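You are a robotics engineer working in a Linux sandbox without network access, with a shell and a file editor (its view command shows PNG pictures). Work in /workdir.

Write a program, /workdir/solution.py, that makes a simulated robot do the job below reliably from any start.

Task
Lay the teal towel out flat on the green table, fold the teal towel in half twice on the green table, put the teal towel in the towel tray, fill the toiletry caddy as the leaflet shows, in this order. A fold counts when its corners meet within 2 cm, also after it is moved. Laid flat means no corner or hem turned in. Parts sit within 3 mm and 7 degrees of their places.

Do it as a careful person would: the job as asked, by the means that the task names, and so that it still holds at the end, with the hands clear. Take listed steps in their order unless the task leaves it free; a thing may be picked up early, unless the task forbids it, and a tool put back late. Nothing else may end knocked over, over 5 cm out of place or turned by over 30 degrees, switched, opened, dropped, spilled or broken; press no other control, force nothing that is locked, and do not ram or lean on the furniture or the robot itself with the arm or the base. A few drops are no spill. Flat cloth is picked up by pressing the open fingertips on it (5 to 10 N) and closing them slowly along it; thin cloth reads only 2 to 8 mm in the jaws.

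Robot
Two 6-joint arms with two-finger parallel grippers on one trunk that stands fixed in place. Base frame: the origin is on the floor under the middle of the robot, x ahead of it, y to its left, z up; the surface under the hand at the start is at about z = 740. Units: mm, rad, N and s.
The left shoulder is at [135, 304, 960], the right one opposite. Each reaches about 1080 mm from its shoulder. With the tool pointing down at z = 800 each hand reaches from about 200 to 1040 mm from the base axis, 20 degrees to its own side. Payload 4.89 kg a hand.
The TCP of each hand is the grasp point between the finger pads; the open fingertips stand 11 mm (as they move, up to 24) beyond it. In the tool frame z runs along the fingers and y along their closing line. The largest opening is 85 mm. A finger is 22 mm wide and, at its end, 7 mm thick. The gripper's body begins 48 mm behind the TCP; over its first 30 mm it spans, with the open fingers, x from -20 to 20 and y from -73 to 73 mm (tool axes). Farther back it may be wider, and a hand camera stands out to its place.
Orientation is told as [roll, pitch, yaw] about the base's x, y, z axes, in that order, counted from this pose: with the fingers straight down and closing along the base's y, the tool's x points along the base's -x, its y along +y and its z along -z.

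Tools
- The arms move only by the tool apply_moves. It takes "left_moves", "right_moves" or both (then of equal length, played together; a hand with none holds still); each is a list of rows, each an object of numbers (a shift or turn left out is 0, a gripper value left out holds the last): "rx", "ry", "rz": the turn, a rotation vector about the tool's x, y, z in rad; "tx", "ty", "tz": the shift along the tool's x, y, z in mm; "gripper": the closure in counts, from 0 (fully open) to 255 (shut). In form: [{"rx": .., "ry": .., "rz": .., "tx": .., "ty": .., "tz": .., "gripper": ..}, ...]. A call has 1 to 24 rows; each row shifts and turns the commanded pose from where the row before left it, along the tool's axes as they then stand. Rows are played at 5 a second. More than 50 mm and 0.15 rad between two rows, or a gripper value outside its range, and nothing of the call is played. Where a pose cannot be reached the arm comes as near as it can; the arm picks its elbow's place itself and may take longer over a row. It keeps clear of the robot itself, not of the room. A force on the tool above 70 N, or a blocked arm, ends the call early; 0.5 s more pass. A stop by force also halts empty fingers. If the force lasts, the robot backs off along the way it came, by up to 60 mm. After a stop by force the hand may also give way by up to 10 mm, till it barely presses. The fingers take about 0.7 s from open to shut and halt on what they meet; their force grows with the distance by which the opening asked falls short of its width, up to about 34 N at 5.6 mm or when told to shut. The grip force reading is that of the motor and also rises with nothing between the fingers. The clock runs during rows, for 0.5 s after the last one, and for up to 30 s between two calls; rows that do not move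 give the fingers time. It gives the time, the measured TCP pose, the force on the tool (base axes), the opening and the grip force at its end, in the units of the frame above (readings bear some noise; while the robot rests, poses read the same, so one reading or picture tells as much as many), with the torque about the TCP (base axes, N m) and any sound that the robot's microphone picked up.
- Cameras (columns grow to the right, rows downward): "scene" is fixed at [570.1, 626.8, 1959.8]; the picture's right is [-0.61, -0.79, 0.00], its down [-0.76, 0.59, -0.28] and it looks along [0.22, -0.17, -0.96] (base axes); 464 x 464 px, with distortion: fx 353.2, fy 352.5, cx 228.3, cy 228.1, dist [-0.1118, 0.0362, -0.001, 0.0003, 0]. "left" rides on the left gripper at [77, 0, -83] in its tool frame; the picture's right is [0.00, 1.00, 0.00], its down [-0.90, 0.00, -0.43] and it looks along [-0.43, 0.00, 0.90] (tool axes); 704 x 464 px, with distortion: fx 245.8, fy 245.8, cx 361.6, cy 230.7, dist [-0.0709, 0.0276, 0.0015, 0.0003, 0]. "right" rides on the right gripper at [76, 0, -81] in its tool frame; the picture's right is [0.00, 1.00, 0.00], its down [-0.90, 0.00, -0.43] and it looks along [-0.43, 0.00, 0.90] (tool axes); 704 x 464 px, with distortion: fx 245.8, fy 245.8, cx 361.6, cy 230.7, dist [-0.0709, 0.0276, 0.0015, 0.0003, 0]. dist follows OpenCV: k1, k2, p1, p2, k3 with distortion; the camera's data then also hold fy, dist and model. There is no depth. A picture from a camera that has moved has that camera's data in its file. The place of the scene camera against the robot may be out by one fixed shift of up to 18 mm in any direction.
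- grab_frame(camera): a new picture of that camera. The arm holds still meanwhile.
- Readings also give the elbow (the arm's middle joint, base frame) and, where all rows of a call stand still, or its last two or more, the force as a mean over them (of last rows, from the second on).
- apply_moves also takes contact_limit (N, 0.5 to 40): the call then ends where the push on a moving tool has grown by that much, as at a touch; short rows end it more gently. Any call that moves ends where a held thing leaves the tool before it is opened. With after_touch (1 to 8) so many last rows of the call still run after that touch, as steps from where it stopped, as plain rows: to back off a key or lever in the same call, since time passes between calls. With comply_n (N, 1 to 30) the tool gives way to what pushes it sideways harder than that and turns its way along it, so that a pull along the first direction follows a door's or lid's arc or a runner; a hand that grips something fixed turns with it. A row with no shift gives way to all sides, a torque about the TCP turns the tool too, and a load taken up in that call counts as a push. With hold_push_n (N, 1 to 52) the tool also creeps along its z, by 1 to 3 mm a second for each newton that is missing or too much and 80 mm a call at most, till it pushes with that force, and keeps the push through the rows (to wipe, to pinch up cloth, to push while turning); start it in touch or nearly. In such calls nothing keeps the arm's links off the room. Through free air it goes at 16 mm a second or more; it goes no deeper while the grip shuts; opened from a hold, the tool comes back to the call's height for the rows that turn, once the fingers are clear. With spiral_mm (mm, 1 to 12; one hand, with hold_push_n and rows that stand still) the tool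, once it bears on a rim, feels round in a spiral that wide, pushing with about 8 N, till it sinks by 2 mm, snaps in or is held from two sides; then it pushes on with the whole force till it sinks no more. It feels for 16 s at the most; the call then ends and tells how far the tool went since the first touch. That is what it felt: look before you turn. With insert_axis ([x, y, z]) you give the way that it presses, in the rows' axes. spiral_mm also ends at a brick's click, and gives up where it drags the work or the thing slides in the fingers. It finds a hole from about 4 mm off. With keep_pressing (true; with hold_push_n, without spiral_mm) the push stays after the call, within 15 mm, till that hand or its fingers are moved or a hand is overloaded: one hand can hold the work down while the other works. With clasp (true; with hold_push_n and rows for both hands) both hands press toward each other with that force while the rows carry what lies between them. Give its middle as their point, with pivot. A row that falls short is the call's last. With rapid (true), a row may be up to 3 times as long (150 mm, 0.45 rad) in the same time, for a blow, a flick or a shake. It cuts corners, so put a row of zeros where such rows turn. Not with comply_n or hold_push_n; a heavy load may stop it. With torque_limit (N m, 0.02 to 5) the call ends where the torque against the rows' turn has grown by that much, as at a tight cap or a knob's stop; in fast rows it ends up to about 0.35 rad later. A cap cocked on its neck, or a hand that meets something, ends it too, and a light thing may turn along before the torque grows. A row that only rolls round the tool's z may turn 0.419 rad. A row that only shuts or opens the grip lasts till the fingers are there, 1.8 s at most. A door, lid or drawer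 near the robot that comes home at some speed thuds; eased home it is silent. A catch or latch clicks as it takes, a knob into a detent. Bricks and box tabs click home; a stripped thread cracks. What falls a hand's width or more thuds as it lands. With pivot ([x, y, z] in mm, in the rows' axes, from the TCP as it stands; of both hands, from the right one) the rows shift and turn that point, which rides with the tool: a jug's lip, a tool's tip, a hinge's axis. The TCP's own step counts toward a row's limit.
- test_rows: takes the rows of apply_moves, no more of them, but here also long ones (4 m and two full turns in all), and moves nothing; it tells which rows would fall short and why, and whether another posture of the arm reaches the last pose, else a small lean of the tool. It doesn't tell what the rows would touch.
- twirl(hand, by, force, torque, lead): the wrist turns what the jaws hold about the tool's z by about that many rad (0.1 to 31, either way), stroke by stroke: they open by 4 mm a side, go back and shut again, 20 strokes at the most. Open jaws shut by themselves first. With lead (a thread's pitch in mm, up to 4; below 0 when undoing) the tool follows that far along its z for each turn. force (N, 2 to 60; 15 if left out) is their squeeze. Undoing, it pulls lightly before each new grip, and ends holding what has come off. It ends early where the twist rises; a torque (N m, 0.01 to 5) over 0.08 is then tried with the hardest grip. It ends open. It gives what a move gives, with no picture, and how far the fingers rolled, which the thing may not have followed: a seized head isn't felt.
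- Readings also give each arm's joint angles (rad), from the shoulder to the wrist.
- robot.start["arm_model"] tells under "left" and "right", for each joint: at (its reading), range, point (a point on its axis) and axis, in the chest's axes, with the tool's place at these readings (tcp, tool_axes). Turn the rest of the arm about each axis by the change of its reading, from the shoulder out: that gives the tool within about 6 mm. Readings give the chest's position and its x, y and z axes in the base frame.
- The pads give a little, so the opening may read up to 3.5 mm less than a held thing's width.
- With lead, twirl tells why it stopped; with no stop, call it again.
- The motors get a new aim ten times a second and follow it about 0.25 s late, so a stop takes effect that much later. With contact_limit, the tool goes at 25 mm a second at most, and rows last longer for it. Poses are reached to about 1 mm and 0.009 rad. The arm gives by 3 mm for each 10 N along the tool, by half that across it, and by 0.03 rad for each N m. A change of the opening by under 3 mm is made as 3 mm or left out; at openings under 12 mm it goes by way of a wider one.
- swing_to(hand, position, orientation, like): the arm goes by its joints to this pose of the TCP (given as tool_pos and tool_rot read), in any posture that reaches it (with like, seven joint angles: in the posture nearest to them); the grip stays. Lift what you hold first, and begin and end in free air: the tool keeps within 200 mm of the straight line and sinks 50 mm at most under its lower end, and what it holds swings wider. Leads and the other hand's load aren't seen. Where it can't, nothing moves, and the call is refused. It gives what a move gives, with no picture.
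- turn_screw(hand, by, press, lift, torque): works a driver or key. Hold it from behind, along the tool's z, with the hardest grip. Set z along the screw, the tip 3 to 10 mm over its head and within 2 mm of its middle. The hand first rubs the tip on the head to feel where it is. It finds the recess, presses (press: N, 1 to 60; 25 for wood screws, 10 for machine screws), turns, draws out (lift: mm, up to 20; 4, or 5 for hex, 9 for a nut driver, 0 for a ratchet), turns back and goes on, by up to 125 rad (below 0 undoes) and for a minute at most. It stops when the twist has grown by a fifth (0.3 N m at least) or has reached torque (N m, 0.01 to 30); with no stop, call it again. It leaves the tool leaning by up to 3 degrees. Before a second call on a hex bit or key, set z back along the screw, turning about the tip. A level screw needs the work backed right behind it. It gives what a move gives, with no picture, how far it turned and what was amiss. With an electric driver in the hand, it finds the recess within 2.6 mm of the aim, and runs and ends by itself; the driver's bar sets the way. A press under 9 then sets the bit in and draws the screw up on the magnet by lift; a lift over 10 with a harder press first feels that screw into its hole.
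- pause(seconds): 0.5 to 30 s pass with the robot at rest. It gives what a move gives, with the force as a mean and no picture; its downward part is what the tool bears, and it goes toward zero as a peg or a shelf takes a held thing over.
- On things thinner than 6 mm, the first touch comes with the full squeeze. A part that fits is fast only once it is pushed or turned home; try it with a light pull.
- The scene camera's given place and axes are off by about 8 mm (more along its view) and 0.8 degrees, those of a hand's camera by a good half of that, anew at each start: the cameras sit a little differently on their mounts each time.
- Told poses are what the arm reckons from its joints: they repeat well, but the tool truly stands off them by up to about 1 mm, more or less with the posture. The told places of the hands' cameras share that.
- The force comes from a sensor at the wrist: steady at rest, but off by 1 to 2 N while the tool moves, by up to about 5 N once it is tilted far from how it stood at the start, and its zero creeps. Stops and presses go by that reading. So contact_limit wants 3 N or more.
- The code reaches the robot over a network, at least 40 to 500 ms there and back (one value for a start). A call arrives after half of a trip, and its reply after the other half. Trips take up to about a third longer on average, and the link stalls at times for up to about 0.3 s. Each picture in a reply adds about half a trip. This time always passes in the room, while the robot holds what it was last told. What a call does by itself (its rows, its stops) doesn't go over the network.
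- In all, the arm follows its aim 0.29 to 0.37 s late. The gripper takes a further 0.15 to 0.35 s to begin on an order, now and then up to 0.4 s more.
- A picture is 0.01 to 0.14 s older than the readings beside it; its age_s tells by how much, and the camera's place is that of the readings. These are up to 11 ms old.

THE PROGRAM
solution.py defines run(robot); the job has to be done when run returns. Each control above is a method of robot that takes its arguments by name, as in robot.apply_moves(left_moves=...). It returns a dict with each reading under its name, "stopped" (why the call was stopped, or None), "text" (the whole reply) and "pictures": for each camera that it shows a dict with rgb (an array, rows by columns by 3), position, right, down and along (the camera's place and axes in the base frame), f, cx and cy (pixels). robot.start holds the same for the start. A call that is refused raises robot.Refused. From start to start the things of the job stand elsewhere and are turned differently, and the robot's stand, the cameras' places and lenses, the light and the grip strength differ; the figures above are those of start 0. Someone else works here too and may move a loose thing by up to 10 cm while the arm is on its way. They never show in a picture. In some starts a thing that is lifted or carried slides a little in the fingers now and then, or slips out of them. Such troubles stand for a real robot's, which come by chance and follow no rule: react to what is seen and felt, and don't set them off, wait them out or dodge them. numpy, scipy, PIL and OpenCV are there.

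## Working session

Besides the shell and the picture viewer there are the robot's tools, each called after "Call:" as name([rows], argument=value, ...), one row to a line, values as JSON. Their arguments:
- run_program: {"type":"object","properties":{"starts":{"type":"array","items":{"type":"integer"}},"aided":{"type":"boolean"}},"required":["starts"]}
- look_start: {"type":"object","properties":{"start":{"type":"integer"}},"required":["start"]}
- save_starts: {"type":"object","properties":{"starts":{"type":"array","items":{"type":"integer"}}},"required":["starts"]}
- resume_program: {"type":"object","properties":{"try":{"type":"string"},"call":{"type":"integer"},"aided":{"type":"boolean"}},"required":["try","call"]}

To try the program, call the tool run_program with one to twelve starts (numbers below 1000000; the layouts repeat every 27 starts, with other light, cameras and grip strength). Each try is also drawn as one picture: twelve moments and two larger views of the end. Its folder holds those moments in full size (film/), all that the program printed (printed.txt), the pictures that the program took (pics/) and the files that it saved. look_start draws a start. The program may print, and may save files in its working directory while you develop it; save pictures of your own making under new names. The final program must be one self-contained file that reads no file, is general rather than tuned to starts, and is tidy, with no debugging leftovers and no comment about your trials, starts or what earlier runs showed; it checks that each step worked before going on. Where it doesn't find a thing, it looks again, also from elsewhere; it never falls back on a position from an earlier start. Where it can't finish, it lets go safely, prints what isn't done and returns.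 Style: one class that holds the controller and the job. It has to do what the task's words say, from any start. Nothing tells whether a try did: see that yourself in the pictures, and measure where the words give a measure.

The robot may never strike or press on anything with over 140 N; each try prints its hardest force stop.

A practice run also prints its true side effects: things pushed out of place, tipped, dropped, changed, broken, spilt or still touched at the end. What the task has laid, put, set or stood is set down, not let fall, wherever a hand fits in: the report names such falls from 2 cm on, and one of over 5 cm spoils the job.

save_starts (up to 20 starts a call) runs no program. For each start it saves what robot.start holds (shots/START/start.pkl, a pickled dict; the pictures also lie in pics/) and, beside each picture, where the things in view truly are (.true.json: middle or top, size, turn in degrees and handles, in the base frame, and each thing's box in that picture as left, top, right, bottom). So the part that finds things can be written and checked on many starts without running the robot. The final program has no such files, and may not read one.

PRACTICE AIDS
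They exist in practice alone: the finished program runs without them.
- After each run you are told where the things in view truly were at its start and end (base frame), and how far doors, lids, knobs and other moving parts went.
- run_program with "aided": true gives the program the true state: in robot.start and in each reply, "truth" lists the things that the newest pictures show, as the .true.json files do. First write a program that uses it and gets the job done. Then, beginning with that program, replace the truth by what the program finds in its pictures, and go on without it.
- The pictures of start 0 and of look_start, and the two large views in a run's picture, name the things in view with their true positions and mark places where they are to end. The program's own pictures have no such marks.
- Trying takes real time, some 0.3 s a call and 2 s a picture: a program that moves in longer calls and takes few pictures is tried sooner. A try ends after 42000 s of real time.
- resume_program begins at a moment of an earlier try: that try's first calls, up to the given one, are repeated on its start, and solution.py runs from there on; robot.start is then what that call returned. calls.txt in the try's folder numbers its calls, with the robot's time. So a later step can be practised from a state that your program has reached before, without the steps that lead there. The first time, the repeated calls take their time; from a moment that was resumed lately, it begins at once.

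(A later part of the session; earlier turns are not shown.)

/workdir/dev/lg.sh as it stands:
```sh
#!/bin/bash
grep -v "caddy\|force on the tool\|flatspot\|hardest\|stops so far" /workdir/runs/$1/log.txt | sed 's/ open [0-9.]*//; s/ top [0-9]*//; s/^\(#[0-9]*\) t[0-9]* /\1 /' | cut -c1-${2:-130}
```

Call:
run_program(starts=[0,7,13,22,26,18,1,12,20,15,16,9], aided=true)

```text
start 0: the program ran to its end; ended at 639 s after 273 calls; force stops 0; side effects: none; picture: runs/032_start0/film.png
truly, at the start (base frame, mm): teal towel middle [816.0, 455.0, 764.0], its own corners [[929.0, 456.0, 743.0], [792.0, 402.0, 742.0], [774.0, 332.0, 749.0], [836.0, 606.0, 746.0]], 26% lying open; green table top [958.0, 315.0, 740.0], turned -135.0 degrees; towel tray inside top [1087.0, 709.0, 746.0], turned -140.0 degrees; toiletry caddy middle [656.0, 150.0, 759.0], turned -135.0 degrees; shampoo bottle middle [634.0, 284.0, 787.0], turned -135.0 degrees; conditioner bottle middle [497.0, 162.0, 787.0], turned -158.0 degrees; shower gel bottle middle [578.0, 228.0, 787.0], turned -135.0 degrees; body lotion bottle middle [460.0, 209.0, 787.0], turned -175.0 degrees; soap dish middle [585.0, 333.0, 759.0], turned -135.0 degrees; lavender soap middle [535.0, 383.0, 758.0], turned -135.0 degrees; cotton bud pot middle [533.0, 260.0, 774.0], turned -112.0 degrees; pot lid middle [456.0, 320.0, 757.0], turned -138.0 degrees; lip balm tin middle [400.0, 268.0, 760.0], turned -82.0 degrees; toiletries board middle [580.0, 226.0, 744.0], turned -135.0 degrees
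truly, at the end (base frame, mm): teal towel middle [805.0, 401.0, 743.0], its own corners [[766.0, 654.0, 743.0], [1053.0, 358.0, 756.0], [846.0, 151.0, 749.0], [553.0, 444.0, 744.0]], 100% lying open; green table top [958.0, 315.0, 740.0], turned -135.0 degrees; towel tray inside top [1087.0, 709.0, 746.0], turned -140.0 degrees; toiletry caddy middle [656.0, 150.0, 759.0], turned -135.0 degrees; shampoo bottle middle [634.0, 284.0, 787.0], turned -135.0 degrees; conditioner bottle middle [497.0, 162.0, 787.0], turned -158.0 degrees; shower gel bottle middle [578.0, 228.0, 787.0], turned -135.0 degrees; body lotion bottle middle [460.0, 209.0, 787.0], turned -175.0 degrees; soap dish middle [585.0, 333.0, 759.0], turned -135.0 degrees; lavender soap middle [535.0, 383.0, 758.0], turned -135.0 degrees; cotton bud pot middle [533.0, 260.0, 774.0], turned -112.0 degrees; pot lid middle [456.0, 320.0, 757.0], turned -138.0 degrees; lip balm tin middle [400.0, 268.0, 760.0], turned -82.0 degrees
RESULT variant 0
FAILED the towel does not lie folded in its tray

start 7: the program ran to its end; ended at 625 s after 275 calls; force stops 0; side effects: none; picture: runs/032_start7/film.png
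truly, at the start (base frame, mm): teal towel middle [816.0, 455.0, 764.0], its own corners [[929.0, 456.0, 743.0], [792.0, 402.0, 742.0], [774.0, 332.0, 749.0], [836.0, 606.0, 746.0]], 26% lying open; green table top [958.0, 315.0, 740.0], turned -135.0 degrees; towel tray inside top [1061.0, 731.0, 746.0], turned -135.0 degrees; toiletry caddy middle [651.0, 149.0, 759.0], turned -133.0 degrees; shampoo bottle middle [625.0, 282.0, 787.0], turned -133.0 degrees; conditioner bottle middle [494.0, 172.0, 787.0], turned -76.0 degrees; shower gel bottle middle [563.0, 243.0, 787.0], turned -153.0 degrees; body lotion bottle middle [466.0, 215.0, 787.0], turned -133.0 degrees; soap dish middle [574.0, 330.0, 759.0], turned -133.0 degrees; lavender soap middle [523.0, 378.0, 758.0], turned -133.0 degrees; cotton bud pot middle [520.0, 272.0, 774.0], turned -133.0 degrees; pot lid middle [455.0, 313.0, 757.0], turned -53.0 degrees; lip balm tin middle [415.0, 263.0, 760.0], turned -133.0 degrees; toiletries board middle [572.0, 223.0, 744.0], turned -133.0 degrees
truly, at the end (base frame, mm): teal towel middle [666.0, 508.0, 746.0], its own corners [[492.0, 482.0, 743.0], [492.0, 479.0, 738.0], [708.0, 684.0, 737.0], [712.0, 680.0, 751.0]], 50% lying open; green table top [958.0, 315.0, 740.0], turned -135.0 degrees; towel tray inside top [1061.0, 731.0, 746.0], turned -135.0 degrees; toiletry caddy middle [651.0, 149.0, 759.0], turned -133.0 degrees; shampoo bottle middle [625.0, 282.0, 787.0], turned -133.0 degrees; conditioner bottle middle [494.0, 172.0, 787.0], turned -76.0 degrees; shower gel bottle middle [563.0, 243.0, 787.0], turned -153.0 degrees; body lotion bottle middle [466.0, 215.0, 787.0], turned -133.0 degrees; soap dish middle [572.0, 329.0, 759.0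], turned -134.0 degrees; lavender soap middle [523.0, 378.0, 758.0], turned -133.0 degrees; cotton bud pot middle [520.0, 272.0, 774.0], turned -133.0 degrees; pot lid middle [455.0, 313.0, 757.0], turned -53.0 degrees; lip balm tin middle [415.0, 263.0, 760.0], turned -133.0 degrees
RESULT variant 2
RESULT flat t425
RESULT fold1 True box(207,305) t474 top-bottom [[4.0, 1.0], [0.0, 7.0]]
RESULT fold1 True box(208,305) t526 top-bottom [[2.0, -2.0], [0.0, 7.0]]
RESULT fold1 True box(208,304) t572 top-bottom [[2.0, -2.0], [0.0, 6.0]]
FAILED the towel does not lie folded in its tray

start 13: the program ran to its end; ended at 720 s after 276 calls; force stops 0; side effects: none; picture: runs/032_start13/film.png
truly, at the start (base frame, mm): teal towel middle [816.0, 455.0, 764.0], its own corners [[929.0, 456.0, 743.0], [792.0, 402.0, 742.0], [774.0, 332.0, 749.0], [836.0, 606.0, 746.0]], 26% lying open; green table top [958.0, 315.0, 740.0], turned -135.0 degrees; towel tray inside top [1056.0, 699.0, 746.0], turned -130.0 degrees; toiletry caddy middle [656.0, 150.0, 759.0], turned -135.0 degrees; shampoo bottle middle [634.0, 284.0, 787.0], turned -135.0 degrees; conditioner bottle middle [426.0, 168.0, 755.0], turned -54.0 degrees; shower gel bottle middle [578.0, 228.0, 787.0], turned -135.0 degrees; body lotion bottle middle [543.0, 182.0, 787.0], turned 100.0 degrees; soap dish middle [585.0, 333.0, 759.0], turned -135.0 degrees; lavender soap middle [535.0, 383.0, 758.0], turned -135.0 degrees; cotton bud pot middle [529.0, 277.0, 774.0], turned -135.0 degrees; pot lid middle [474.0, 338.0, 757.0], turned -75.0 degrees; lip balm tin middle [431.0, 257.0, 760.0], turned 171.0 degrees; toiletries board middle [580.0, 226.0, 744.0], turned -135.0 degrees
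truly, at the end (base frame, mm): teal towel middle [1043.0, 719.0, 763.0], its own corners [[944.0, 718.0, 768.0], [930.0, 716.0, 764.0], [913.0, 696.0, 751.0], [929.0, 686.0, 749.0]], 25% lying open; green table top [958.0, 315.0, 740.0], turned -135.0 degrees; towel tray inside top [1056.0, 699.0, 746.0], turned -130.0 degrees; toiletry caddy middle [656.0, 150.0, 759.0], turned -135.0 degrees; shampoo bottle middle [634.0, 283.0, 787.0], turned -135.0 degrees; conditioner bottle middle [431.0, 161.0, 755.0], turned -54.0 degrees; shower gel bottle middle [578.0, 227.0, 787.0], turned -135.0 degrees; body lotion bottle middle [543.0, 182.0, 787.0], turned 100.0 degrees; soap dish middle [578.0, 326.0, 759.0], turned -135.0 degrees; lavender soap middle [535.0, 382.0, 758.0], turned -135.0 degrees; cotton bud pot middle [529.0, 277.0, 774.0], turned -135.0 degrees; pot lid middle [473.0, 337.0, 757.0], turned -75.0 degrees; lip balm tin middle [431.0, 257.0, 760.0], turned 172.0 degrees
RESULT variant 4
RESULT MOVED #91 conditioner bottle [5.0, -7.0, 0.0]
RESULT flat t285
RESULT fold1 True box(208,303) t339 top-bottom [[6.0, 6.0], [2.0, -1.0]]
RESULT fold1 True box(211,303) t400 top-bottom [[4.0, 2.0], [3.0, -1.0]]
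RESULT fold1 True box(211,302) t454 top-bottom [[4.0, 1.0], [3.0, -1.0]]
RESULT fold1 True box(211,303) t508 top-bottom [[5.0, 2.0], [2.0, -2.0]]
RESULT MOVED #210 soap dish [-3.0, -3.0, 0.0]
RESULT fold1 True box(211,303) t562 top-bottom [[5.0, 2.0], [2.0, -2.0]]
RESULT MOVED #234 soap dish [-4.0, -4.0, 0.0]
RESULT fold2 True box(160,212) t644 max 33 (13,-8,7) (13,14,16) (-1,22,24)
FAILED the towel does not lie folded in its tray

start 22: the program ran to its end; ended at 615 s after 270 calls; force stops 0; side effects: none; picture: runs/032_start22/film.png
truly, at the start (base frame, mm): teal towel middle [816.0, 455.0, 764.0], its own corners [[929.0, 456.0, 743.0], [792.0, 402.0, 742.0], [774.0, 332.0, 749.0], [836.0, 606.0, 746.0]], 26% lying open; green table top [958.0, 315.0, 740.0], turned -135.0 degrees; towel tray inside top [1060.0, 661.0, 746.0], turned -118.0 degrees; toiletry caddy middle [714.0, 178.0, 759.0], turned 64.0 degrees; shampoo bottle middle [634.0, 284.0, 787.0], turned -135.0 degrees; conditioner bottle middle [543.0, 116.0, 787.0], turned -21.0 degrees; shower gel bottle middle [578.0, 228.0, 787.0], turned -135.0 degrees; body lotion bottle middle [491.0, 226.0, 787.0], turned -167.0 degrees; soap dish middle [585.0, 333.0, 759.0], turned -135.0 degrees; lavender soap middle [525.0, 383.0, 758.0], turned 160.0 degrees; cotton bud pot middle [529.0, 277.0, 774.0], turned -135.0 degrees; pot lid middle [479.0, 327.0, 757.0], turned -135.0 degrees; lip balm tin middle [454.0, 272.0, 760.0], turned -59.0 degrees; toiletries board middle [580.0, 226.0, 744.0], turned -135.0 degrees
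truly, at the end (base frame, mm): teal towel middle [685.0, 513.0, 746.0], its own corners [[508.0, 499.0, 733.0], [508.0, 499.0, 745.0], [740.0, 684.0, 749.0], [741.0, 684.0, 743.0]], 51% lying open; green table top [958.0, 315.0, 740.0], turned -135.0 degrees; towel tray inside top [1060.0, 661.0, 746.0], turned -118.0 degrees; toiletry caddy middle [714.0, 178.0, 759.0], turned 64.0 degrees; shampoo bottle middle [634.0, 284.0, 787.0], turned -135.0 degrees; conditioner bottle middle [543.0, 116.0, 787.0], turned -21.0 degrees; shower gel bottle middle [578.0, 228.0, 787.0], turned -135.0 degrees; body lotion bottle middle [491.0, 226.0, 787.0], turned -167.0 degrees; soap dish middle [581.0, 329.0, 759.0], turned -135.0 degrees; lavender soap middle [525.0, 383.0, 758.0], turned 160.0 degrees; cotton bud pot middle [529.0, 277.0, 774.0], turned -135.0 degrees; pot lid middle [479.0, 327.0, 757.0], turned -135.0 degrees; lip balm tin middle [454.0, 272.0, 760.0], turned -59.0 degrees
RESULT variant 0
RESULT flat t269
RESULT fold1 True box(209,305) t318 top-bottom [[0.0, 6.0], [-1.0, -1.0]]
RESULT fold1 True box(211,301) t371 top-bottom [[1.0, -1.0], [-1.0, -1.0]]
RESULT MOVED #169 soap dish [-3.0, -4.0, 0.0]
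RESULT fold1 True box(210,303) t419 top-bottom [[1.0, -1.0], [-1.0, -1.0]]
RESULT fold1 True box(209,303) t467 top-bottom [[1.0, -0.0], [-1.0, -1.0]]
RESULT fold1 True box(210,303) t515 top-bottom [[1.0, -1.0], [-1.0, -1.0]]
RESULT fold1 True box(210,303) t562 top-bottom [[-0.0, -0.0], [-1.0, -1.0]]
FAILED the towel does not lie folded in its tray

start 26: the program ran to its end; ended at 416 s after 225 calls; force stops 0; side effects: none; picture: runs/032_start26/film.png
truly, at the start (base frame, mm): teal towel middle [816.0, 455.0, 764.0], its own corners [[929.0, 457.0, 743.0], [792.0, 402.0, 742.0], [774.0, 332.0, 749.0], [836.0, 606.0, 746.0]], 26% lying open; green table top [958.0, 315.0, 740.0], turned -135.0 degrees; towel tray inside top [1080.0, 692.0, 746.0], turned -143.0 degrees; toiletry caddy middle [656.0, 150.0, 759.0], turned -135.0 degrees; shampoo bottle middle [634.0, 284.0, 787.0], turned -135.0 degrees; conditioner bottle middle [495.0, 97.0, 755.0], turned -37.0 degrees; shower gel bottle middle [578.0, 228.0, 787.0], turned -135.0 degrees; body lotion bottle middle [462.0, 205.0, 787.0], turned 77.0 degrees; soap dish middle [585.0, 333.0, 759.0], turned -135.0 degrees; lavender soap middle [535.0, 383.0, 758.0], turned -135.0 degrees; cotton bud pot middle [486.0, 341.0, 774.0], turned 41.0 degrees; pot lid middle [443.0, 298.0, 757.0], turned 148.0 degrees; lip balm tin middle [414.0, 238.0, 760.0], turned 131.0 degrees; toiletries board middle [580.0, 226.0, 744.0], turned -135.0 degrees
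truly, at the end (base frame, mm): teal towel middle [841.0, 449.0, 757.0], its own corners [[875.0, 502.0, 785.0], [671.0, 391.0, 746.0], [725.0, 504.0, 770.0], [775.0, 408.0, 751.0]], 37% lying open; green table top [958.0, 315.0, 740.0], turned -135.0 degrees; towel tray inside top [1080.0, 692.0, 746.0], turned -143.0 degrees; toiletry caddy middle [656.0, 150.0, 759.0], turned -135.0 degrees; shampoo bottle middle [634.0, 284.0, 787.0], turned -135.0 degrees; conditioner bottle middle [495.0, 97.0, 755.0], turned -37.0 degrees; shower gel bottle middle [578.0, 228.0, 787.0], turned -135.0 degrees; body lotion bottle middle [462.0, 205.0, 787.0], turned 77.0 degrees; soap dish middle [585.0, 333.0, 759.0], turned -135.0 degrees; lavender soap middle [535.0, 383.0, 758.0], turned -135.0 degrees; cotton bud pot middle [486.0, 341.0, 774.0], turned 41.0 degrees; pot lid middle [443.0, 298.0, 757.0], turned 148.0 degrees; lip balm tin middle [414.0, 238.0, 760.0], turned 131.0 degrees
RESULT variant 2
FAILED the towel does not lie folded in its tray

start 18: the program ran to its end; ended at 600 s after 275 calls; force stops 0; side effects: none; picture: runs/032_start18/film.png
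truly, at the start (base frame, mm): teal towel middle [816.0, 455.0, 764.0], its own corners [[929.0, 456.0, 743.0], [792.0, 402.0, 742.0], [774.0, 332.0, 749.0], [836.0, 606.0, 746.0]], 26% lying open; green table top [958.0, 315.0, 740.0], turned -135.0 degrees; towel tray inside top [1056.0, 618.0, 746.0], turned -154.0 degrees; toiletry caddy middle [656.0, 150.0, 759.0], turned -135.0 degrees; shampoo bottle middle [634.0, 284.0, 787.0], turned -135.0 degrees; conditioner bottle middle [523.0, 172.0, 787.0], turned -135.0 degrees; shower gel bottle middle [582.0, 241.0, 787.0], turned -173.0 degrees; body lotion bottle middle [473.0, 221.0, 787.0], turned -135.0 degrees; soap dish middle [585.0, 333.0, 759.0], turned -135.0 degrees; lavender soap middle [500.0, 371.0, 758.0], turned -156.0 degrees; cotton bud pot middle [529.0, 277.0, 774.0], turned -135.0 degrees; pot lid middle [470.0, 301.0, 757.0], turned 59.0 degrees; lip balm tin middle [407.0, 252.0, 760.0], turned -51.0 degrees; toiletries board middle [580.0, 226.0, 744.0], turned -135.0 degrees
truly, at the end (base frame, mm): teal towel middle [678.0, 517.0, 746.0], its own corners [[499.0, 490.0, 747.0], [504.0, 488.0, 742.0], [721.0, 690.0, 742.0], [717.0, 685.0, 748.0]], 50% lying open; green table top [958.0, 315.0, 740.0], turned -135.0 degrees; towel tray inside top [1056.0, 618.0, 746.0], turned -154.0 degrees; toiletry caddy middle [656.0, 150.0, 759.0], turned -135.0 degrees; shampoo bottle middle [634.0, 283.0, 787.0], turned -135.0 degrees; conditioner bottle middle [523.0, 172.0, 787.0], turned -135.0 degrees; shower gel bottle middle [582.0, 241.0, 787.0], turned -173.0 degrees; body lotion bottle middle [473.0, 221.0, 787.0], turned -135.0 degrees; soap dish middle [583.0, 331.0, 759.0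], turned -135.0 degrees; lavender soap middle [500.0, 371.0, 758.0], turned -156.0 degrees; cotton bud pot middle [529.0, 277.0, 774.0], turned -135.0 degrees; pot lid middle [470.0, 300.0, 757.0], turned 59.0 degrees; lip balm tin middle [407.0, 252.0, 760.0], turned -51.0 degrees
RESULT variant 4
RESULT flat t218
RESULT fold1 True box(209,306) t266 top-bottom [[-1.0, -1.0], [-7.0, -0.0]]
RESULT fold1 True box(208,303) t318 top-bottom [[-1.0, -4.0], [-6.0, 1.0]]
RESULT fold1 True box(208,304) t365 top-bottom [[-1.0, -4.0], [-6.0, 1.0]]
RESULT fold1 True box(208,305) t411 top-bottom [[-1.0, -4.0], [-6.0, 1.0]]
RESULT fold1 True box(210,305) t456 top-bottom [[-1.0, -4.0], [-6.0, 1.0]]
RESULT fold1 True box(209,304) t502 top-bottom [[-1.0, -4.0], [-6.0, 1.0]]
RESULT fold1 True box(210,303) t548 top-bottom [[-1.0, -4.0], [-6.0, 1.0]]
FAILED the towel does not lie folded in its tray

start 1: the program ran to its end; ended at 1114 s after 353 calls; force stops 0; side effects: none; picture: runs/032_start1/film.png
truly, at the start (base frame, mm): teal towel middle [851.0, 278.0, 765.0], its own corners [[964.0, 280.0, 743.0], [827.0, 225.0, 742.0], [810.0, 155.0, 750.0], [864.0, 405.0, 777.0]], 26% lying open; green table top [993.0, 138.0, 740.0], turned -135.0 degrees; towel tray inside top [1042.0, 469.0, 746.0], turned -111.0 degrees; toiletry caddy middle [656.0, -51.0, 759.0], turned -134.0 degrees; shampoo bottle middle [670.0, 107.0, 787.0], turned -135.0 degrees; conditioner bottle middle [558.0, -5.0, 787.0], turned -135.0 degrees; shower gel bottle middle [600.0, 67.0, 787.0], turned 122.0 degrees; body lotion bottle middle [506.0, 14.0, 787.0], turned 58.0 degrees; soap dish middle [620.0, 156.0, 759.0], turned -135.0 degrees; lavender soap middle [571.0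, 206.0, 758.0], turned -135.0 degrees; cotton bud pot middle [554.0, 105.0, 774.0], turned 158.0 degrees; pot lid middle [515.0, 150.0, 757.0], turned -135.0 degrees; lip balm tin middle [453.0, 126.0, 760.0], turned 142.0 degrees; toiletries board middle [615.0, 50.0, 744.0], turned -135.0 degrees
truly, at the end (base frame, mm): teal towel middle [856.0, 224.0, 754.0], its own corners [[804.0, 66.0, 743.0], [715.0, 346.0, 743.0], [850.0, 225.0, 743.0], [924.0, 144.0, 759.0]], 45% lying open; green table top [993.0, 138.0, 740.0], turned -135.0 degrees; towel tray inside top [1042.0, 469.0, 746.0], turned -111.0 degrees; toiletry caddy middle [656.0, -51.0, 759.0], turned -134.0 degrees; shampoo bottle middle [670.0, 107.0, 787.0], turned -135.0 degrees; conditioner bottle middle [558.0, -5.0, 787.0], turned -135.0 degrees; shower gel bottle middle [600.0, 67.0, 787.0], turned 122.0 degrees; body lotion bottle middle [506.0, 14.0, 787.0], turned 58.0 degrees; soap dish middle [620.0, 156.0, 759.0], turned -135.0 degrees; lavender soap middle [571.0, 206.0, 758.0], turned -135.0 degrees; cotton bud pot middle [554.0, 105.0, 774.0], turned 158.0 degrees; pot lid middle [515.0, 150.0, 757.0], turned -135.0 degrees; lip balm tin middle [453.0, 126.0, 760.0], turned 142.0 degrees
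RESULT variant 0
FAILED the towel does not lie folded in its tray

start 12: the program ran to its end; ended at 912 s after 323 calls; force stops 0; side effects: none; picture: runs/032_start12/film.png
truly, at the start (base frame, mm): teal towel middle [851.0, 278.0, 764.0], its own corners [[964.0, 280.0, 743.0], [827.0, 225.0, 742.0], [810.0, 155.0, 749.0], [872.0, 429.0, 746.0]], 26% lying open; green table top [993.0, 138.0, 740.0], turned -135.0 degrees; towel tray inside top [1104.0, 468.0, 746.0], turned -163.0 degrees; toiletry caddy middle [726.0, 9.0, 759.0], turned 47.0 degrees; shampoo bottle middle [670.0, 107.0, 787.0], turned -135.0 degrees; conditioner bottle middle [578.0, -52.0, 787.0], turned -100.0 degrees; shower gel bottle middle [614.0, 51.0, 787.0], turned -135.0 degrees; body lotion bottle middle [507.0, 21.0, 787.0], turned 30.0 degrees; soap dish middle [620.0, 156.0, 759.0], turned -135.0 degrees; lavender soap middle [571.0, 206.0, 758.0], turned -135.0 degrees; cotton bud pot middle [564.0, 100.0, 774.0], turned -135.0 degrees; pot lid middle [515.0, 150.0, 757.0], turned -135.0 degrees; lip balm tin middle [463.0, 105.0, 760.0], turned 67.0 degrees; toiletries board middle [615.0, 49.0, 744.0], turned -135.0 degrees
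truly, at the end (base frame, mm): teal towel middle [747.0, 315.0, 752.0], its own corners [[759.0, 440.0, 747.0], [773.0, 433.0, 745.0], [754.0, 429.0, 759.0], [756.0, 432.0, 753.0]], 26% lying open; green table top [993.0, 138.0, 740.0], turned -135.0 degrees; towel tray inside top [1104.0, 468.0, 746.0], turned -163.0 degrees; toiletry caddy middle [726.0, 9.0, 759.0], turned 47.0 degrees; shampoo bottle middle [670.0, 107.0, 787.0], turned -135.0 degrees; conditioner bottle middle [578.0, -52.0, 787.0], turned -100.0 degrees; shower gel bottle middle [614.0, 51.0, 787.0], turned -135.0 degrees; body lotion bottle middle [507.0, 21.0, 787.0], turned 30.0 degrees; soap dish middle [620.0, 156.0, 759.0], turned -135.0 degrees; lavender soap middle [571.0, 206.0, 758.0], turned -135.0 degrees; cotton bud pot middle [564.0, 100.0, 774.0], turned -135.0 degrees; pot lid middle [515.0, 150.0, 757.0], turned -135.0 degrees; lip balm tin middle [463.0, 105.0, 760.0], turned 67.0 degrees
RESULT variant 2
RESULT flat t455
RESULT fold1 True box(208,307) t509 top-bottom [[-6.0, 8.0], [-12.0, -4.0]]
RESULT fold2 False box(205,275) t589 max 206 (174,72,0) (160,84,3) (-9,168,6)
RESULT fold2 False box(209,274) t595 max 206 (174,72,0) (160,84,3) (-9,168,6)
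RESULT flat t776
RESULT fold1 True box(208,305) t831 top-bottom [[3.0, 4.0], [-3.0, -0.0]]
FAILED the towel does not lie folded in its tray

start 20: the program ran to its end; ended at 1085 s after 483 calls; force stops 0; side effects: none; picture: runs/032_start20/film.png
truly, at the start (base frame, mm): teal towel middle [887.0, 243.0, 764.0], its own corners [[1000.0, 244.0, 743.0], [863.0, 190.0, 742.0], [845.0, 120.0, 750.0], [903.0, 384.0, 761.0]], 26% lying open; green table top [1029.0, 103.0, 740.0], turned -135.0 degrees; towel tray inside top [1095.0, 436.0, 746.0], turned -113.0 degrees; toiletry caddy middle [721.0, -70.0, 759.0], turned -137.0 degrees; shampoo bottle middle [703.0, 64.0, 787.0], turned -137.0 degrees; conditioner bottle middle [588.0, -44.0, 787.0], turned -137.0 degrees; shower gel bottle middle [416.0, 26.0, 755.0], turned 132.0 degrees; body lotion bottle middle [523.0, -12.0, 787.0], turned -132.0 degrees; soap dish middle [655.0, 115.0, 759.0], turned -137.0 degrees; lavender soap middle [669.0, 18.0, 758.0], turned -62.0 degrees; cotton bud pot middle [598.0, 61.0, 774.0], turned -137.0 degrees; pot lid middle [550.0, 112.0, 757.0], turned -137.0 degrees; lip balm tin middle [518.0, 63.0, 760.0], turned -165.0 degrees; toiletries board middle [647.0, 9.0, 744.0], turned -137.0 degrees
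truly, at the end (base frame, mm): teal towel middle [1054.0, 430.0, 761.0], its own corners [[946.0, 395.0, 773.0], [940.0, 381.0, 772.0], [944.0, 375.0, 773.0], [948.0, 380.0, 750.0]], 26% lying open; green table top [1029.0, 103.0, 740.0], turned -135.0 degrees; towel tray inside top [1099.0, 436.0, 746.0], turned -113.0 degrees; toiletry caddy middle [718.0, -68.0, 759.0], turned -136.0 degrees; shampoo bottle middle [794.0, -43.0, 797.0], turned -136.0 degrees; conditioner bottle middle [760.0, -77.0, 797.0], turned -137.0 degrees; shower gel bottle middle [726.0, -109.0, 797.0], turned -136.0 degrees; body lotion bottle middle [691.0, -144.0, 797.0], turned -135.0 degrees; soap dish middle [706.0, 40.0, 759.0], turned -138.0 degrees; lavender soap middle [662.0, 14.0, 758.0], turned -55.0 degrees; cotton bud pot middle [690.0, -58.0, 784.0], turned -137.0 degrees; pot lid middle [550.0, 112.0, 757.0], turned -137.0 degrees; lip balm tin middle [648.0, -99.0, 770.0], turned -121.0 degrees
RESULT variant 4
RESULT MOVED #46 towel tray inside [4.0, -1.0, 0.0]
RESULT MOVED #46 towel tray [4.0, -1.0, 0.0]
RESULT flat t349
RESULT fold1 True box(207,303) t395 top-bottom [[-1.0, 4.0], [-4.0, -1.0]]
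RESULT fold2 True box(152,211) t472 max 15 (-1,-13,4) (-8,-9,9) (-10,-1,22)
RESULT fold2 False box(148,209) t535 max 20 (-5,-6,22) (9,-12,23) (-6,1,23)
RESULT fold2 True box(149,211) t540 max 20 (-5,-6,22) (9,-12,23) (-6,1,23)
RESULT towel done t544
FAILED the soap dish did not go into its place

start 15: the program ran to its end; ended at 486 s after 204 calls; force stops 0; side effects: none; picture: runs/032_start15/film.png
truly, at the start (base frame, mm): teal towel middle [887.0, 242.0, 764.0], its own corners [[1000.0, 244.0, 743.0], [863.0, 189.0, 742.0], [845.0, 120.0, 749.0], [907.0, 394.0, 746.0]], 26% lying open; green table top [1029.0, 103.0, 740.0], turned -135.0 degrees; towel tray inside top [1115.0, 445.0, 746.0], turned -162.0 degrees; toiletry caddy middle [763.0, -48.0, 759.0], turned -145.0 degrees; shampoo bottle middle [685.0, 39.0, 787.0], turned 114.0 degrees; conditioner bottle middle [578.0, -52.0, 787.0], turned -107.0 degrees; shower gel bottle middle [625.0, -13.0, 787.0], turned 1.0 degrees; body lotion bottle middle [549.0, 31.0, 787.0], turned -157.0 degrees; soap dish middle [649.0, 116.0, 759.0], turned -137.0 degrees; lavender soap middle [582.0, 155.0, 758.0], turned 118.0 degrees; cotton bud pot middle [591.0, 62.0, 774.0], turned -137.0 degrees; pot lid middle [543.0, 113.0, 757.0], turned -137.0 degrees; lip balm tin middle [485.0, 59.0, 760.0], turned -137.0 degrees; toiletries board middle [640.0, 9.0, 744.0], turned -137.0 degrees
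truly, at the end (base frame, mm): teal towel middle [1100.0, 479.0, 763.0], its own corners [[995.0, 512.0, 763.0], [995.0, 513.0, 757.0], [989.0, 518.0, 749.0], [1001.0, 538.0, 749.0]], 25% lying open; green table top [1029.0, 103.0, 740.0], turned -135.0 degrees; towel tray inside top [1115.0, 445.0, 746.0], turned -162.0 degrees; toiletry caddy middle [763.0, -48.0, 759.0], turned -145.0 degrees; shampoo bottle middle [685.0, 39.0, 787.0], turned 114.0 degrees; conditioner bottle middle [578.0, -52.0, 787.0], turned -107.0 degrees; shower gel bottle middle [625.0, -13.0, 787.0], turned 1.0 degrees; body lotion bottle middle [549.0, 31.0, 787.0], turned -157.0 degrees; soap dish middle [648.0, 115.0, 759.0], turned -137.0 degrees; lavender soap middle [582.0, 155.0, 758.0], turned 118.0 degrees; cotton bud pot middle [591.0, 62.0, 774.0], turned -137.0 degrees; pot lid middle [543.0, 113.0, 757.0], turned -137.0 degrees; lip balm tin middle [485.0, 59.0, 760.0], turned -137.0 degrees
RESULT variant 4
RESULT flat t224
RESULT fold1 True box(210,302) t275 top-bottom [[-0.0, 3.0], [-5.0, -1.0]]
RESULT fold2 True box(150,219) t354 max 26 (-13,-18,1) (-18,-13,14) (-22,-13,20)
RESULT fold2 False box(160,208) t414 max 27 (-23,6,0) (-22,13,8) (-23,14,14)
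RESULT fold2 False box(160,209) t419 max 27 (-23,6,0) (-22,13,8) (-23,14,14)
FAILED the towel does not lie folded in its tray

start 16: the program ran to its end; ended at 521 s after 215 calls; force stops 0; side effects: none; picture: runs/032_start16/film.png
truly, at the start (base frame, mm): teal towel middle [887.0, 243.0, 764.0], its own corners [[1000.0, 244.0, 743.0], [863.0, 190.0, 742.0], [845.0, 120.0, 749.0], [907.0, 394.0, 746.0]], 26% lying open; green table top [1029.0, 103.0, 740.0], turned -135.0 degrees; towel tray inside top [1111.0, 481.0, 746.0], turned -115.0 degrees; toiletry caddy middle [679.0, -137.0, 759.0], turned -140.0 degrees; shampoo bottle middle [655.0, 110.0, 787.0], turned 79.0 degrees; conditioner bottle middle [623.0, -23.0, 787.0], turned -148.0 degrees; shower gel bottle middle [789.0, -22.0, 787.0], turned -44.0 degrees; body lotion bottle middle [518.0, -4.0, 787.0], turned -161.0 degrees; soap dish middle [600.0, 60.0, 759.0], turned 53.0 degrees; lavender soap middle [606.0, 171.0, 758.0], turned -135.0 degrees; cotton bud pot middle [729.0, 11.0, 774.0], turned 41.0 degrees; pot lid middle [535.0, 110.0, 757.0], turned -161.0 degrees; lip balm tin middle [494.0, 59.0, 760.0], turned -135.0 degrees; toiletries board middle [651.0, 14.0, 744.0], turned -135.0 degrees
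truly, at the end (base frame, mm): teal towel middle [973.0, 458.0, 769.0], its own corners [[881.0, 403.0, 756.0], [879.0, 412.0, 768.0], [877.0, 406.0, 743.0], [886.0, 391.0, 743.0]], 23% lying open; green table top [1029.0, 103.0, 740.0], turned -135.0 degrees; towel tray inside top [1111.0, 481.0, 746.0], turned -115.0 degrees; toiletry caddy middle [679.0, -137.0, 759.0], turned -140.0 degrees; shampoo bottle middle [655.0, 110.0, 787.0], turned 79.0 degrees; conditioner bottle middle [623.0, -23.0, 787.0], turned -148.0 degrees; shower gel bottle middle [789.0, -22.0, 787.0], turned -44.0 degrees; body lotion bottle middle [518.0, -4.0, 787.0], turned -161.0 degrees; soap dish middle [600.0, 60.0, 759.0], turned 53.0 degrees; lavender soap middle [606.0, 171.0, 758.0], turned -135.0 degrees; cotton bud pot middle [729.0, 11.0, 774.0], turned 41.0 degrees; pot lid middle [535.0, 110.0, 757.0], turned -161.0 degrees; lip balm tin middle [494.0, 59.0, 760.0], turned -135.0 degrees
RESULT variant 2
RESULT flat t272
RESULT fold1 True box(207,305) t324 top-bottom [[-0.0, 6.0], [1.0, 1.0]]
RESULT fold2 True box(149,208) t407 max 16 (-2,-9,5) (-3,3,14) (-10,4,23)
RESULT fold2 False box(147,206) t470 max 22 (4,-17,0) (5,-12,13) (10,-20,25)
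RESULT fold2 False box(150,204) t475 max 22 (4,-17,0) (5,-12,13) (10,-20,25)
FAILED the towel does not lie folded in its tray

start 9: the program ran to its end; ended at 966 s after 448 calls; force stops 0; side effects: none; picture: runs/032_start9/film.png
truly, at the start (base frame, mm): teal towel middle [851.0, 349.0, 764.0], its own corners [[964.0, 350.0, 743.0], [827.0, 296.0, 742.0], [810.0, 226.0, 749.0], [872.0, 500.0, 746.0]], 26% lying open; green table top [993.0, 209.0, 740.0], turned -135.0 degrees; towel tray inside top [1063.0, 575.0, 746.0], turned -137.0 degrees; toiletry caddy middle [670.0, -3.0, 759.0], turned 135.0 degrees; shampoo bottle middle [670.0, 178.0, 787.0], turned -135.0 degrees; conditioner bottle middle [430.0, 167.0, 787.0], turned -70.0 degrees; shower gel bottle middle [614.0, 122.0, 787.0], turned -135.0 degrees; body lotion bottle middle [518.0, 103.0, 787.0], turned -35.0 degrees; soap dish middle [620.0, 227.0, 759.0], turned -135.0 degrees; lavender soap middle [571.0, 277.0, 758.0], turned -135.0 degrees; cotton bud pot middle [564.0, 171.0, 774.0], turned -135.0 degrees; pot lid middle [506.0, 235.0, 757.0], turned 156.0 degrees; lip balm tin middle [465.0, 124.0, 760.0], turned 33.0 degrees; toiletries board middle [615.0, 120.0, 744.0], turned -135.0 degrees
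truly, at the end (base frame, mm): teal towel middle [1018.0, 594.0, 760.0], its own corners [[909.0, 603.0, 770.0], [896.0, 601.0, 767.0], [888.0, 604.0, 754.0], [897.0, 615.0, 751.0]], 25% lying open; green table top [993.0, 209.0, 740.0], turned -135.0 degrees; towel tray inside top [1063.0, 575.0, 746.0], turned -137.0 degrees; toiletry caddy middle [671.0, -3.0, 759.0], turned 135.0 degrees; shampoo bottle middle [697.0, -79.0, 797.0], turned 135.0 degrees; conditioner bottle middle [663.0, -45.0, 797.0], turned 137.0 degrees; shower gel bottle middle [629.0, -11.0, 797.0], turned 134.0 degrees; body lotion bottle middle [596.0, 23.0, 797.0], turned 127.0 degrees; soap dish middle [732.0, -27.0, 769.0], turned 134.0 degrees; lavender soap middle [732.0, -27.0, 781.0], turned 135.0 degrees; cotton bud pot middle [680.0, 26.0, 784.0], turned -135.0 degrees; pot lid middle [681.0, 26.0, 810.0], turned 156.0 degrees; lip balm tin middle [640.0, 67.0, 770.0], turned 33.0 degrees
RESULT variant 0
RESULT flat t224
RESULT fold1 True box(208,303) t275 top-bottom [[-1.0, 8.0], [-4.0, 1.0]]
RESULT fold2 True box(149,215) t353 max 23 (6,-8,5) (-6,-3,18) (-14,3,22)
RESULT fold2 True box(158,215) t420 max 21 (-14,1,3) (-11,9,16) (0,17,19)
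RESULT towel done t425
RESULT misplaced [] t959
RESULT done t959
```

```bash
cd /workdir; for s in 0 7 13 22 26 18 1 12 20 15 16 9; do echo "== $s"; grep -v "^#\|^ \|RESULT\|^caddy" runs/032_start$s/log.txt | sort | uniq -c | sort -rn | head -6; grep " tail \|pinch\| drape \|area" runs/032_start$s/log.txt | sed 's/^#[0-9]* t[0-9]* *//; s/ box.*//; s/pinch //; s/ *area/A/; s/drape.*width/w/' | head -24 | tr '\n' ';' | cut -c1-700; echo; done
```

```text
== 0
      5 the fingers met something other than the towel
      1 the towel's lowest corner did not come to lie open
      1 a corner of the towel is not where it should be
      1 FAILED the towel does not lie folded in its tray
A 0.251;l(97,139,3) o5.3 | x54 l0.00;tail (-162,139) f6 in -7 d 415;r(-136,128,11) o6.4 | x-32 l0.55;A 0.393;l(-159,92,4) o3.9 | x-41 l0.00;tail (-147,160) f7 in 15 d 395;l(-126,163,121) o34.7 | x-28 l0.00;A 0.482;l(-120,197,132) o34.7 | x86 l0.00;A 0.490;l(-115,193,4) o5.5 | x130 l0.00;A 0.309;l(19,316,192) o35.6 | x-41 l0.00;A 0.309;l(0,323,130) o35.2 | x94 l0.00;A 0.292;l(-126,210,141) o34.7 | x-40 l0.00;A 0.309;l(-140,205,7) o8.1 | x4 l0.00;tail (-54,175) f4 in 37 d 315;l(-40,191,4) o6.4 | x79 l0.00;tail (-179,156) f5 in 28 d 424;r(-153,160,10) o7.1 | x-179 l0.41;

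== 7
      7 the fingers met something other than the towel
      1 FAILED the towel does not lie folded in its tray
A 0.258;l(109,140,3) o5.9 | x53 l0.00;tail (-192,78) f3 in 36 d 465;r(-198,91,115) o35.6 | x166 l0.33;A 0.509;l(-43,91,65) o34.7 | x49 l0.00;A 0.501;l(-183,304,6) o6.7 | x-106 l0.00;tail (140,190) f7 in 128 d 203;l(124,203,64) o35.3 | x-3 l0.00;A 0.216;l(5,307,109) o35.3 | x10 l0.00;A 0.216;l(92,214,15) o7.6 | x-143 l0.00;tail (-145,92) f6 in 37 d 418;r(-125,101,9) o5.3 | x-26 l0.55;l(-40,147,5) o6.4 | x-69 l0.00;w': 261.0};A 1.028;r(-178,55,7) o7.3 l(86,55,4) o2.5 | x-19 l0.35 x0 l0.00;w': 266.2};A 0.506;r(-205,151,33) o40.9 | x-98 l0.22;A 0.504;

== 13
      4 the fingers met something other than the towel
      1 the fingers did not catch the towel
      1 FAILED the towel does not lie folded in its tray
A 0.258;l(98,140,2) o6.7 | x53 l0.00;tail (-209,147) f4 in 33 d 453;r(-188,155,6) o6.4 | x170 l0.26;l(-104,132,3) o6.7 | x-75 l0.00;w': 238.0};A 0.992;r(-207,81,6) o0.0 l(58,56,3) o2.9 | x-23 l0.24 x-5 l0.00;A 1.014;r(-203,71,7) o8.8 l(51,49,3) o6.7 | x-23 l0.26 x-4 l0.00;w': 257.3};A 0.506;r(-201,151,30) o40.3 | x-98 l0.22;A 0.506;r(-203,151,30) o40.3 | x-98 l0.22;A 0.505;r(-201,151,30) o40.3 | x-98 l0.22;A 0.507;r(-201,151,28) o40.3 | x-98 l0.22;A 0.506;r(-198,149,6) o7.7 | x-98 l0.22;A 0.268;

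== 22
      6 the fingers met something other than the towel
      1 FAILED the towel does not lie folded in its tray
A 0.259;l(118,140,3) o5.5 | x53 l0.00;tail (-183,107) f5 in 29 d 460;r(-161,113,6) o3.6 | x168 l0.33;l(-45,143,3) o5.3 | x-73 l0.00;w': 248.3};A 0.999;r(-153,95,5) o6.0 l(107,45,4) o6.0 | x-27 l0.37 x-10 l0.00;w': 266.1};A 1.028;r(-148,94,6) o5.3 l(116,63,4) o5.3 | x-23 l0.41 x-6 l0.00;w': 266.3};A 0.510;r(-186,151,31) o40.1 | x-98 l0.22;A 0.511;r(-188,147,28) o40.1 | x-98 l0.22;A 0.509;r(-188,146,28) o40.1 | x-98 l0.22;A 0.509;r(-188,145,28) o40.1 | x-98 l0.22;A 0.510;r(-187,145,28) o40.1 | x-98 l0.22;A 0.510;r(-187,145,28) o40.1 | x-98 l0.22;

== 26
      9 the fingers met something other than the towel
      1 FAILED the towel does not lie folded in its tray
A 0.259;l(88,141,3) o5.2 | x53 l0.00;tail (-139,96) f8 in 65 d 405;l(-134,116,85) o35.1 | x107 l0.00;A 0.385;l(-130,150,9) o4.4 | x-59 l0.00;tail (-161,166) f4 in -19 d 394;l(-140,157,131) o35.1 | x114 l0.00;A 0.400;l(-82,88,79) o35.6 | x-31 l0.00;A 0.395;l(-89,92,6) o6.5 | x-76 l0.00;tail (-173,168) f5 in 3 d 404;l(-143,173,134) o35.1 | x137 l0.00;A 0.375;l(60,264,200) o35.6 | x-56 l0.00;A 0.375;l(58,267,193) o35.6 | x-11 l0.00;A 0.367;l(15,308,141) o34.8 | x-22 l0.00;A 0.367;l(26,297,160) o34.8 | x105 l0.00;A 0.374;l(-99,154,93) o35.1 | x131 l0.00;

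== 18
      7 the fingers met something other than the towel
      1 FAILED the towel does not lie folded in its tray
A 0.257;l(106,139,3) o6.5 | x53 l0.00;tail (-193,129) f4 in 33 d 453;r(-172,137,7) o5.9 | x169 l0.31;l(-96,139,7) o3.5 | x-76 l0.00;w': 246.4};A 1.008;r(-200,56,6) o6.8 l(65,35,5) o5.9 | x-23 l0.26 x-4 l0.00;w': 267.4};A 0.513;r(-193,152,29) o40.5 | x-98 l0.22;A 0.506;r(-193,152,29) o40.8 | x-98 l0.22;A 0.505;r(-193,150,29) o39.7 | x-98 l0.22;A 0.506;r(-195,150,30) o39.7 | x-98 l0.22;A 0.505;r(-194,150,29) o39.7 | x-98 l0.22;A 0.506;r(-194,150,29) o39.7 | x-98 l0.22;A 0.505;r(-195,150,29) o39.7 | x-98 l0.22;

== 1
      4 the towel's lowest corner did not come to lie open
      3 the fingers did not catch the towel
      1 the towel slipped from the fingers
      1 no diagonal of the towel was found
      1 FAILED the towel does not lie folded in its tray
A 0.252;l(-56,262,15) o5.5 | x-124 l0.00;tail (-73,157) f7 in 40 d 363;l(-54,168,8) o0.0 | x-1 l0.00;A 0.239;l(-58,176,8) o2.3 | x88 l0.00;A 0.266;l(47,312,4) o0.0 | x147 l0.00;A 0.273;l(-78,158,12) o8.6 | x88 l0.00;tail (6,140) f7 in 58 d 310;l(21,155,6) o6.6 | x14 l0.00;tail (-42,91) f4 in 82 d 369;l(-41,113,6) o10.9 | x-51 l0.00;tail (-64,101) f4 in 67 d 380;A 0.297;l(-45,130,7) o0.0 | x145 l0.00;A 0.289;l(-43,138,8) o7.4 | x99 l0.00;tail (-77,175) f6 in 39 d 359;l(-62,191,4) o6.2 | x81 l0.00;A 0.393;l(51,383,10) o7.4 | x0 l0.28;tail (-17,268) f7 in -44 d 290;

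== 12
      1 a corner of the towel is not where it should be
      1 FAILED the towel does not lie folded in its tray
A 0.251;l(127,141,3) o6.0 | x-120 l0.00;tail (-109,85) f5 in 12 d 420;r(-87,85,3) o5.6 | x149 l0.14;A 0.426;l(80,101,9) o6.4 | x89 l0.00;tail (-122,252) f9 in -7 d 379;l(-102,246,5) o6.0 | x125 l0.00;tail (-143,81) f4 in 40 d 449;r(-124,92,3) o6.4 | x175 l0.00;l(-32,142,5) o6.4 | x-71 l0.00;w': 246.6};A 1.011;r(-138,58,3) o7.6 l(131,47,4) o4.0 | x-12 l0.00 x-2 l0.00;w': 269.0};A 0.510;r(-127,138,3) o10.8 | x-90 l0.22;A 0.334;A 0.340;A 0.360;l(-77,15,4) o6.4 | x-100 l0.00;tail (-94,29) f10 in 22 d 439;r(-73,34,4) o4.4 | x155 l0.20;l(-42,157,4) o4.0 | x-74 l0.00;

== 20
      1 FAILED the soap dish did not go into its place
A 0.255;l(116,143,4) o6.1 | x-147 l0.00;tail (-152,120) f9 in 29 d 432;r(-131,127,4) o8.5 | x163 l0.00;l(-83,197,4) o5.4 | x-71 l0.00;w': 196.5};A 0.793;l(58,26,3) o6.1 | x-143 l0.00;tail (-131,124) f4 in 25 d 412;r(-110,129,4) o6.1 | x155 l0.06;l(-129,138,4) o6.1 | x-85 l0.00;w': 248.2};A 1.032;r(-164,39,4) o2.7 l(100,46,5) o4.4 | x-7 l0.00 x1 l0.00;w': 265.6};A 0.503;r(-162,147,5) o8.8 | x-86 l0.22;A 0.248;A 0.220;A 0.232;

== 15
      4 there is no room for taking the towel
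      1 FAILED the towel does not lie folded in its tray
A 0.257;l(106,139,3) o5.9 | x54 l0.00;tail (-198,92) f5 in 33 d 466;r(-178,101,3) o5.9 | x170 l0.00;l(-63,139,4) o3.5 | x-73 l0.00;w': 251.4};A 1.003;r(-165,51,4) o6.2 l(101,48,4) o5.9 | x-8 l0.00 x0 l0.00;w': 266.1};A 0.506;r(-190,144,4) o10.5 | x-86 l0.22;A 0.255;A 0.223;A 0.238;A 0.267;A 0.266;A 0.266;A 0.263;

== 16
      3 there is no room for taking the towel
      1 FAILED the towel does not lie folded in its tray
A 0.257;l(118,141,3) o6.4 | x54 l0.00;tail (-178,89) f6 in 34 d 465;r(-158,98,4) o6.9 | x170 l0.00;l(-82,136,3) o3.6 | x-76 l0.00;w': 250.2};A 1.006;r(-172,42,5) o4.1 l(93,40,4) o6.0 | x-9 l0.00 x0 l0.00;w': 266.0};A 1.024;r(-170,41,4) o3.6 l(95,44,4) o7.1 | x-8 l0.00 x0 l0.00;w': 265.4};A 0.501;r(-117,150,5) o8.4 | x-86 l0.22;A 0.244;A 0.216;A 0.219;A 0.231;A 0.232;A 0.230;

== 9
A 0.256;l(98,140,3) o4.1 | x54 l0.00;tail (-205,120) f4 in 34 d 458;r(-185,129,5) o6.1 | x166 l0.04;l(-97,134,4) o4.1 | x-73 l0.00;w': 245.8};A 1.003;r(-201,71,5) o8.1 l(66,60,4) o6.4 | x-15 l0.02 x-2 l0.00;w': 267.3};A 0.504;r(-178,150,6) o10.7 | x-92 l0.22;A 0.248;A 0.247;
```

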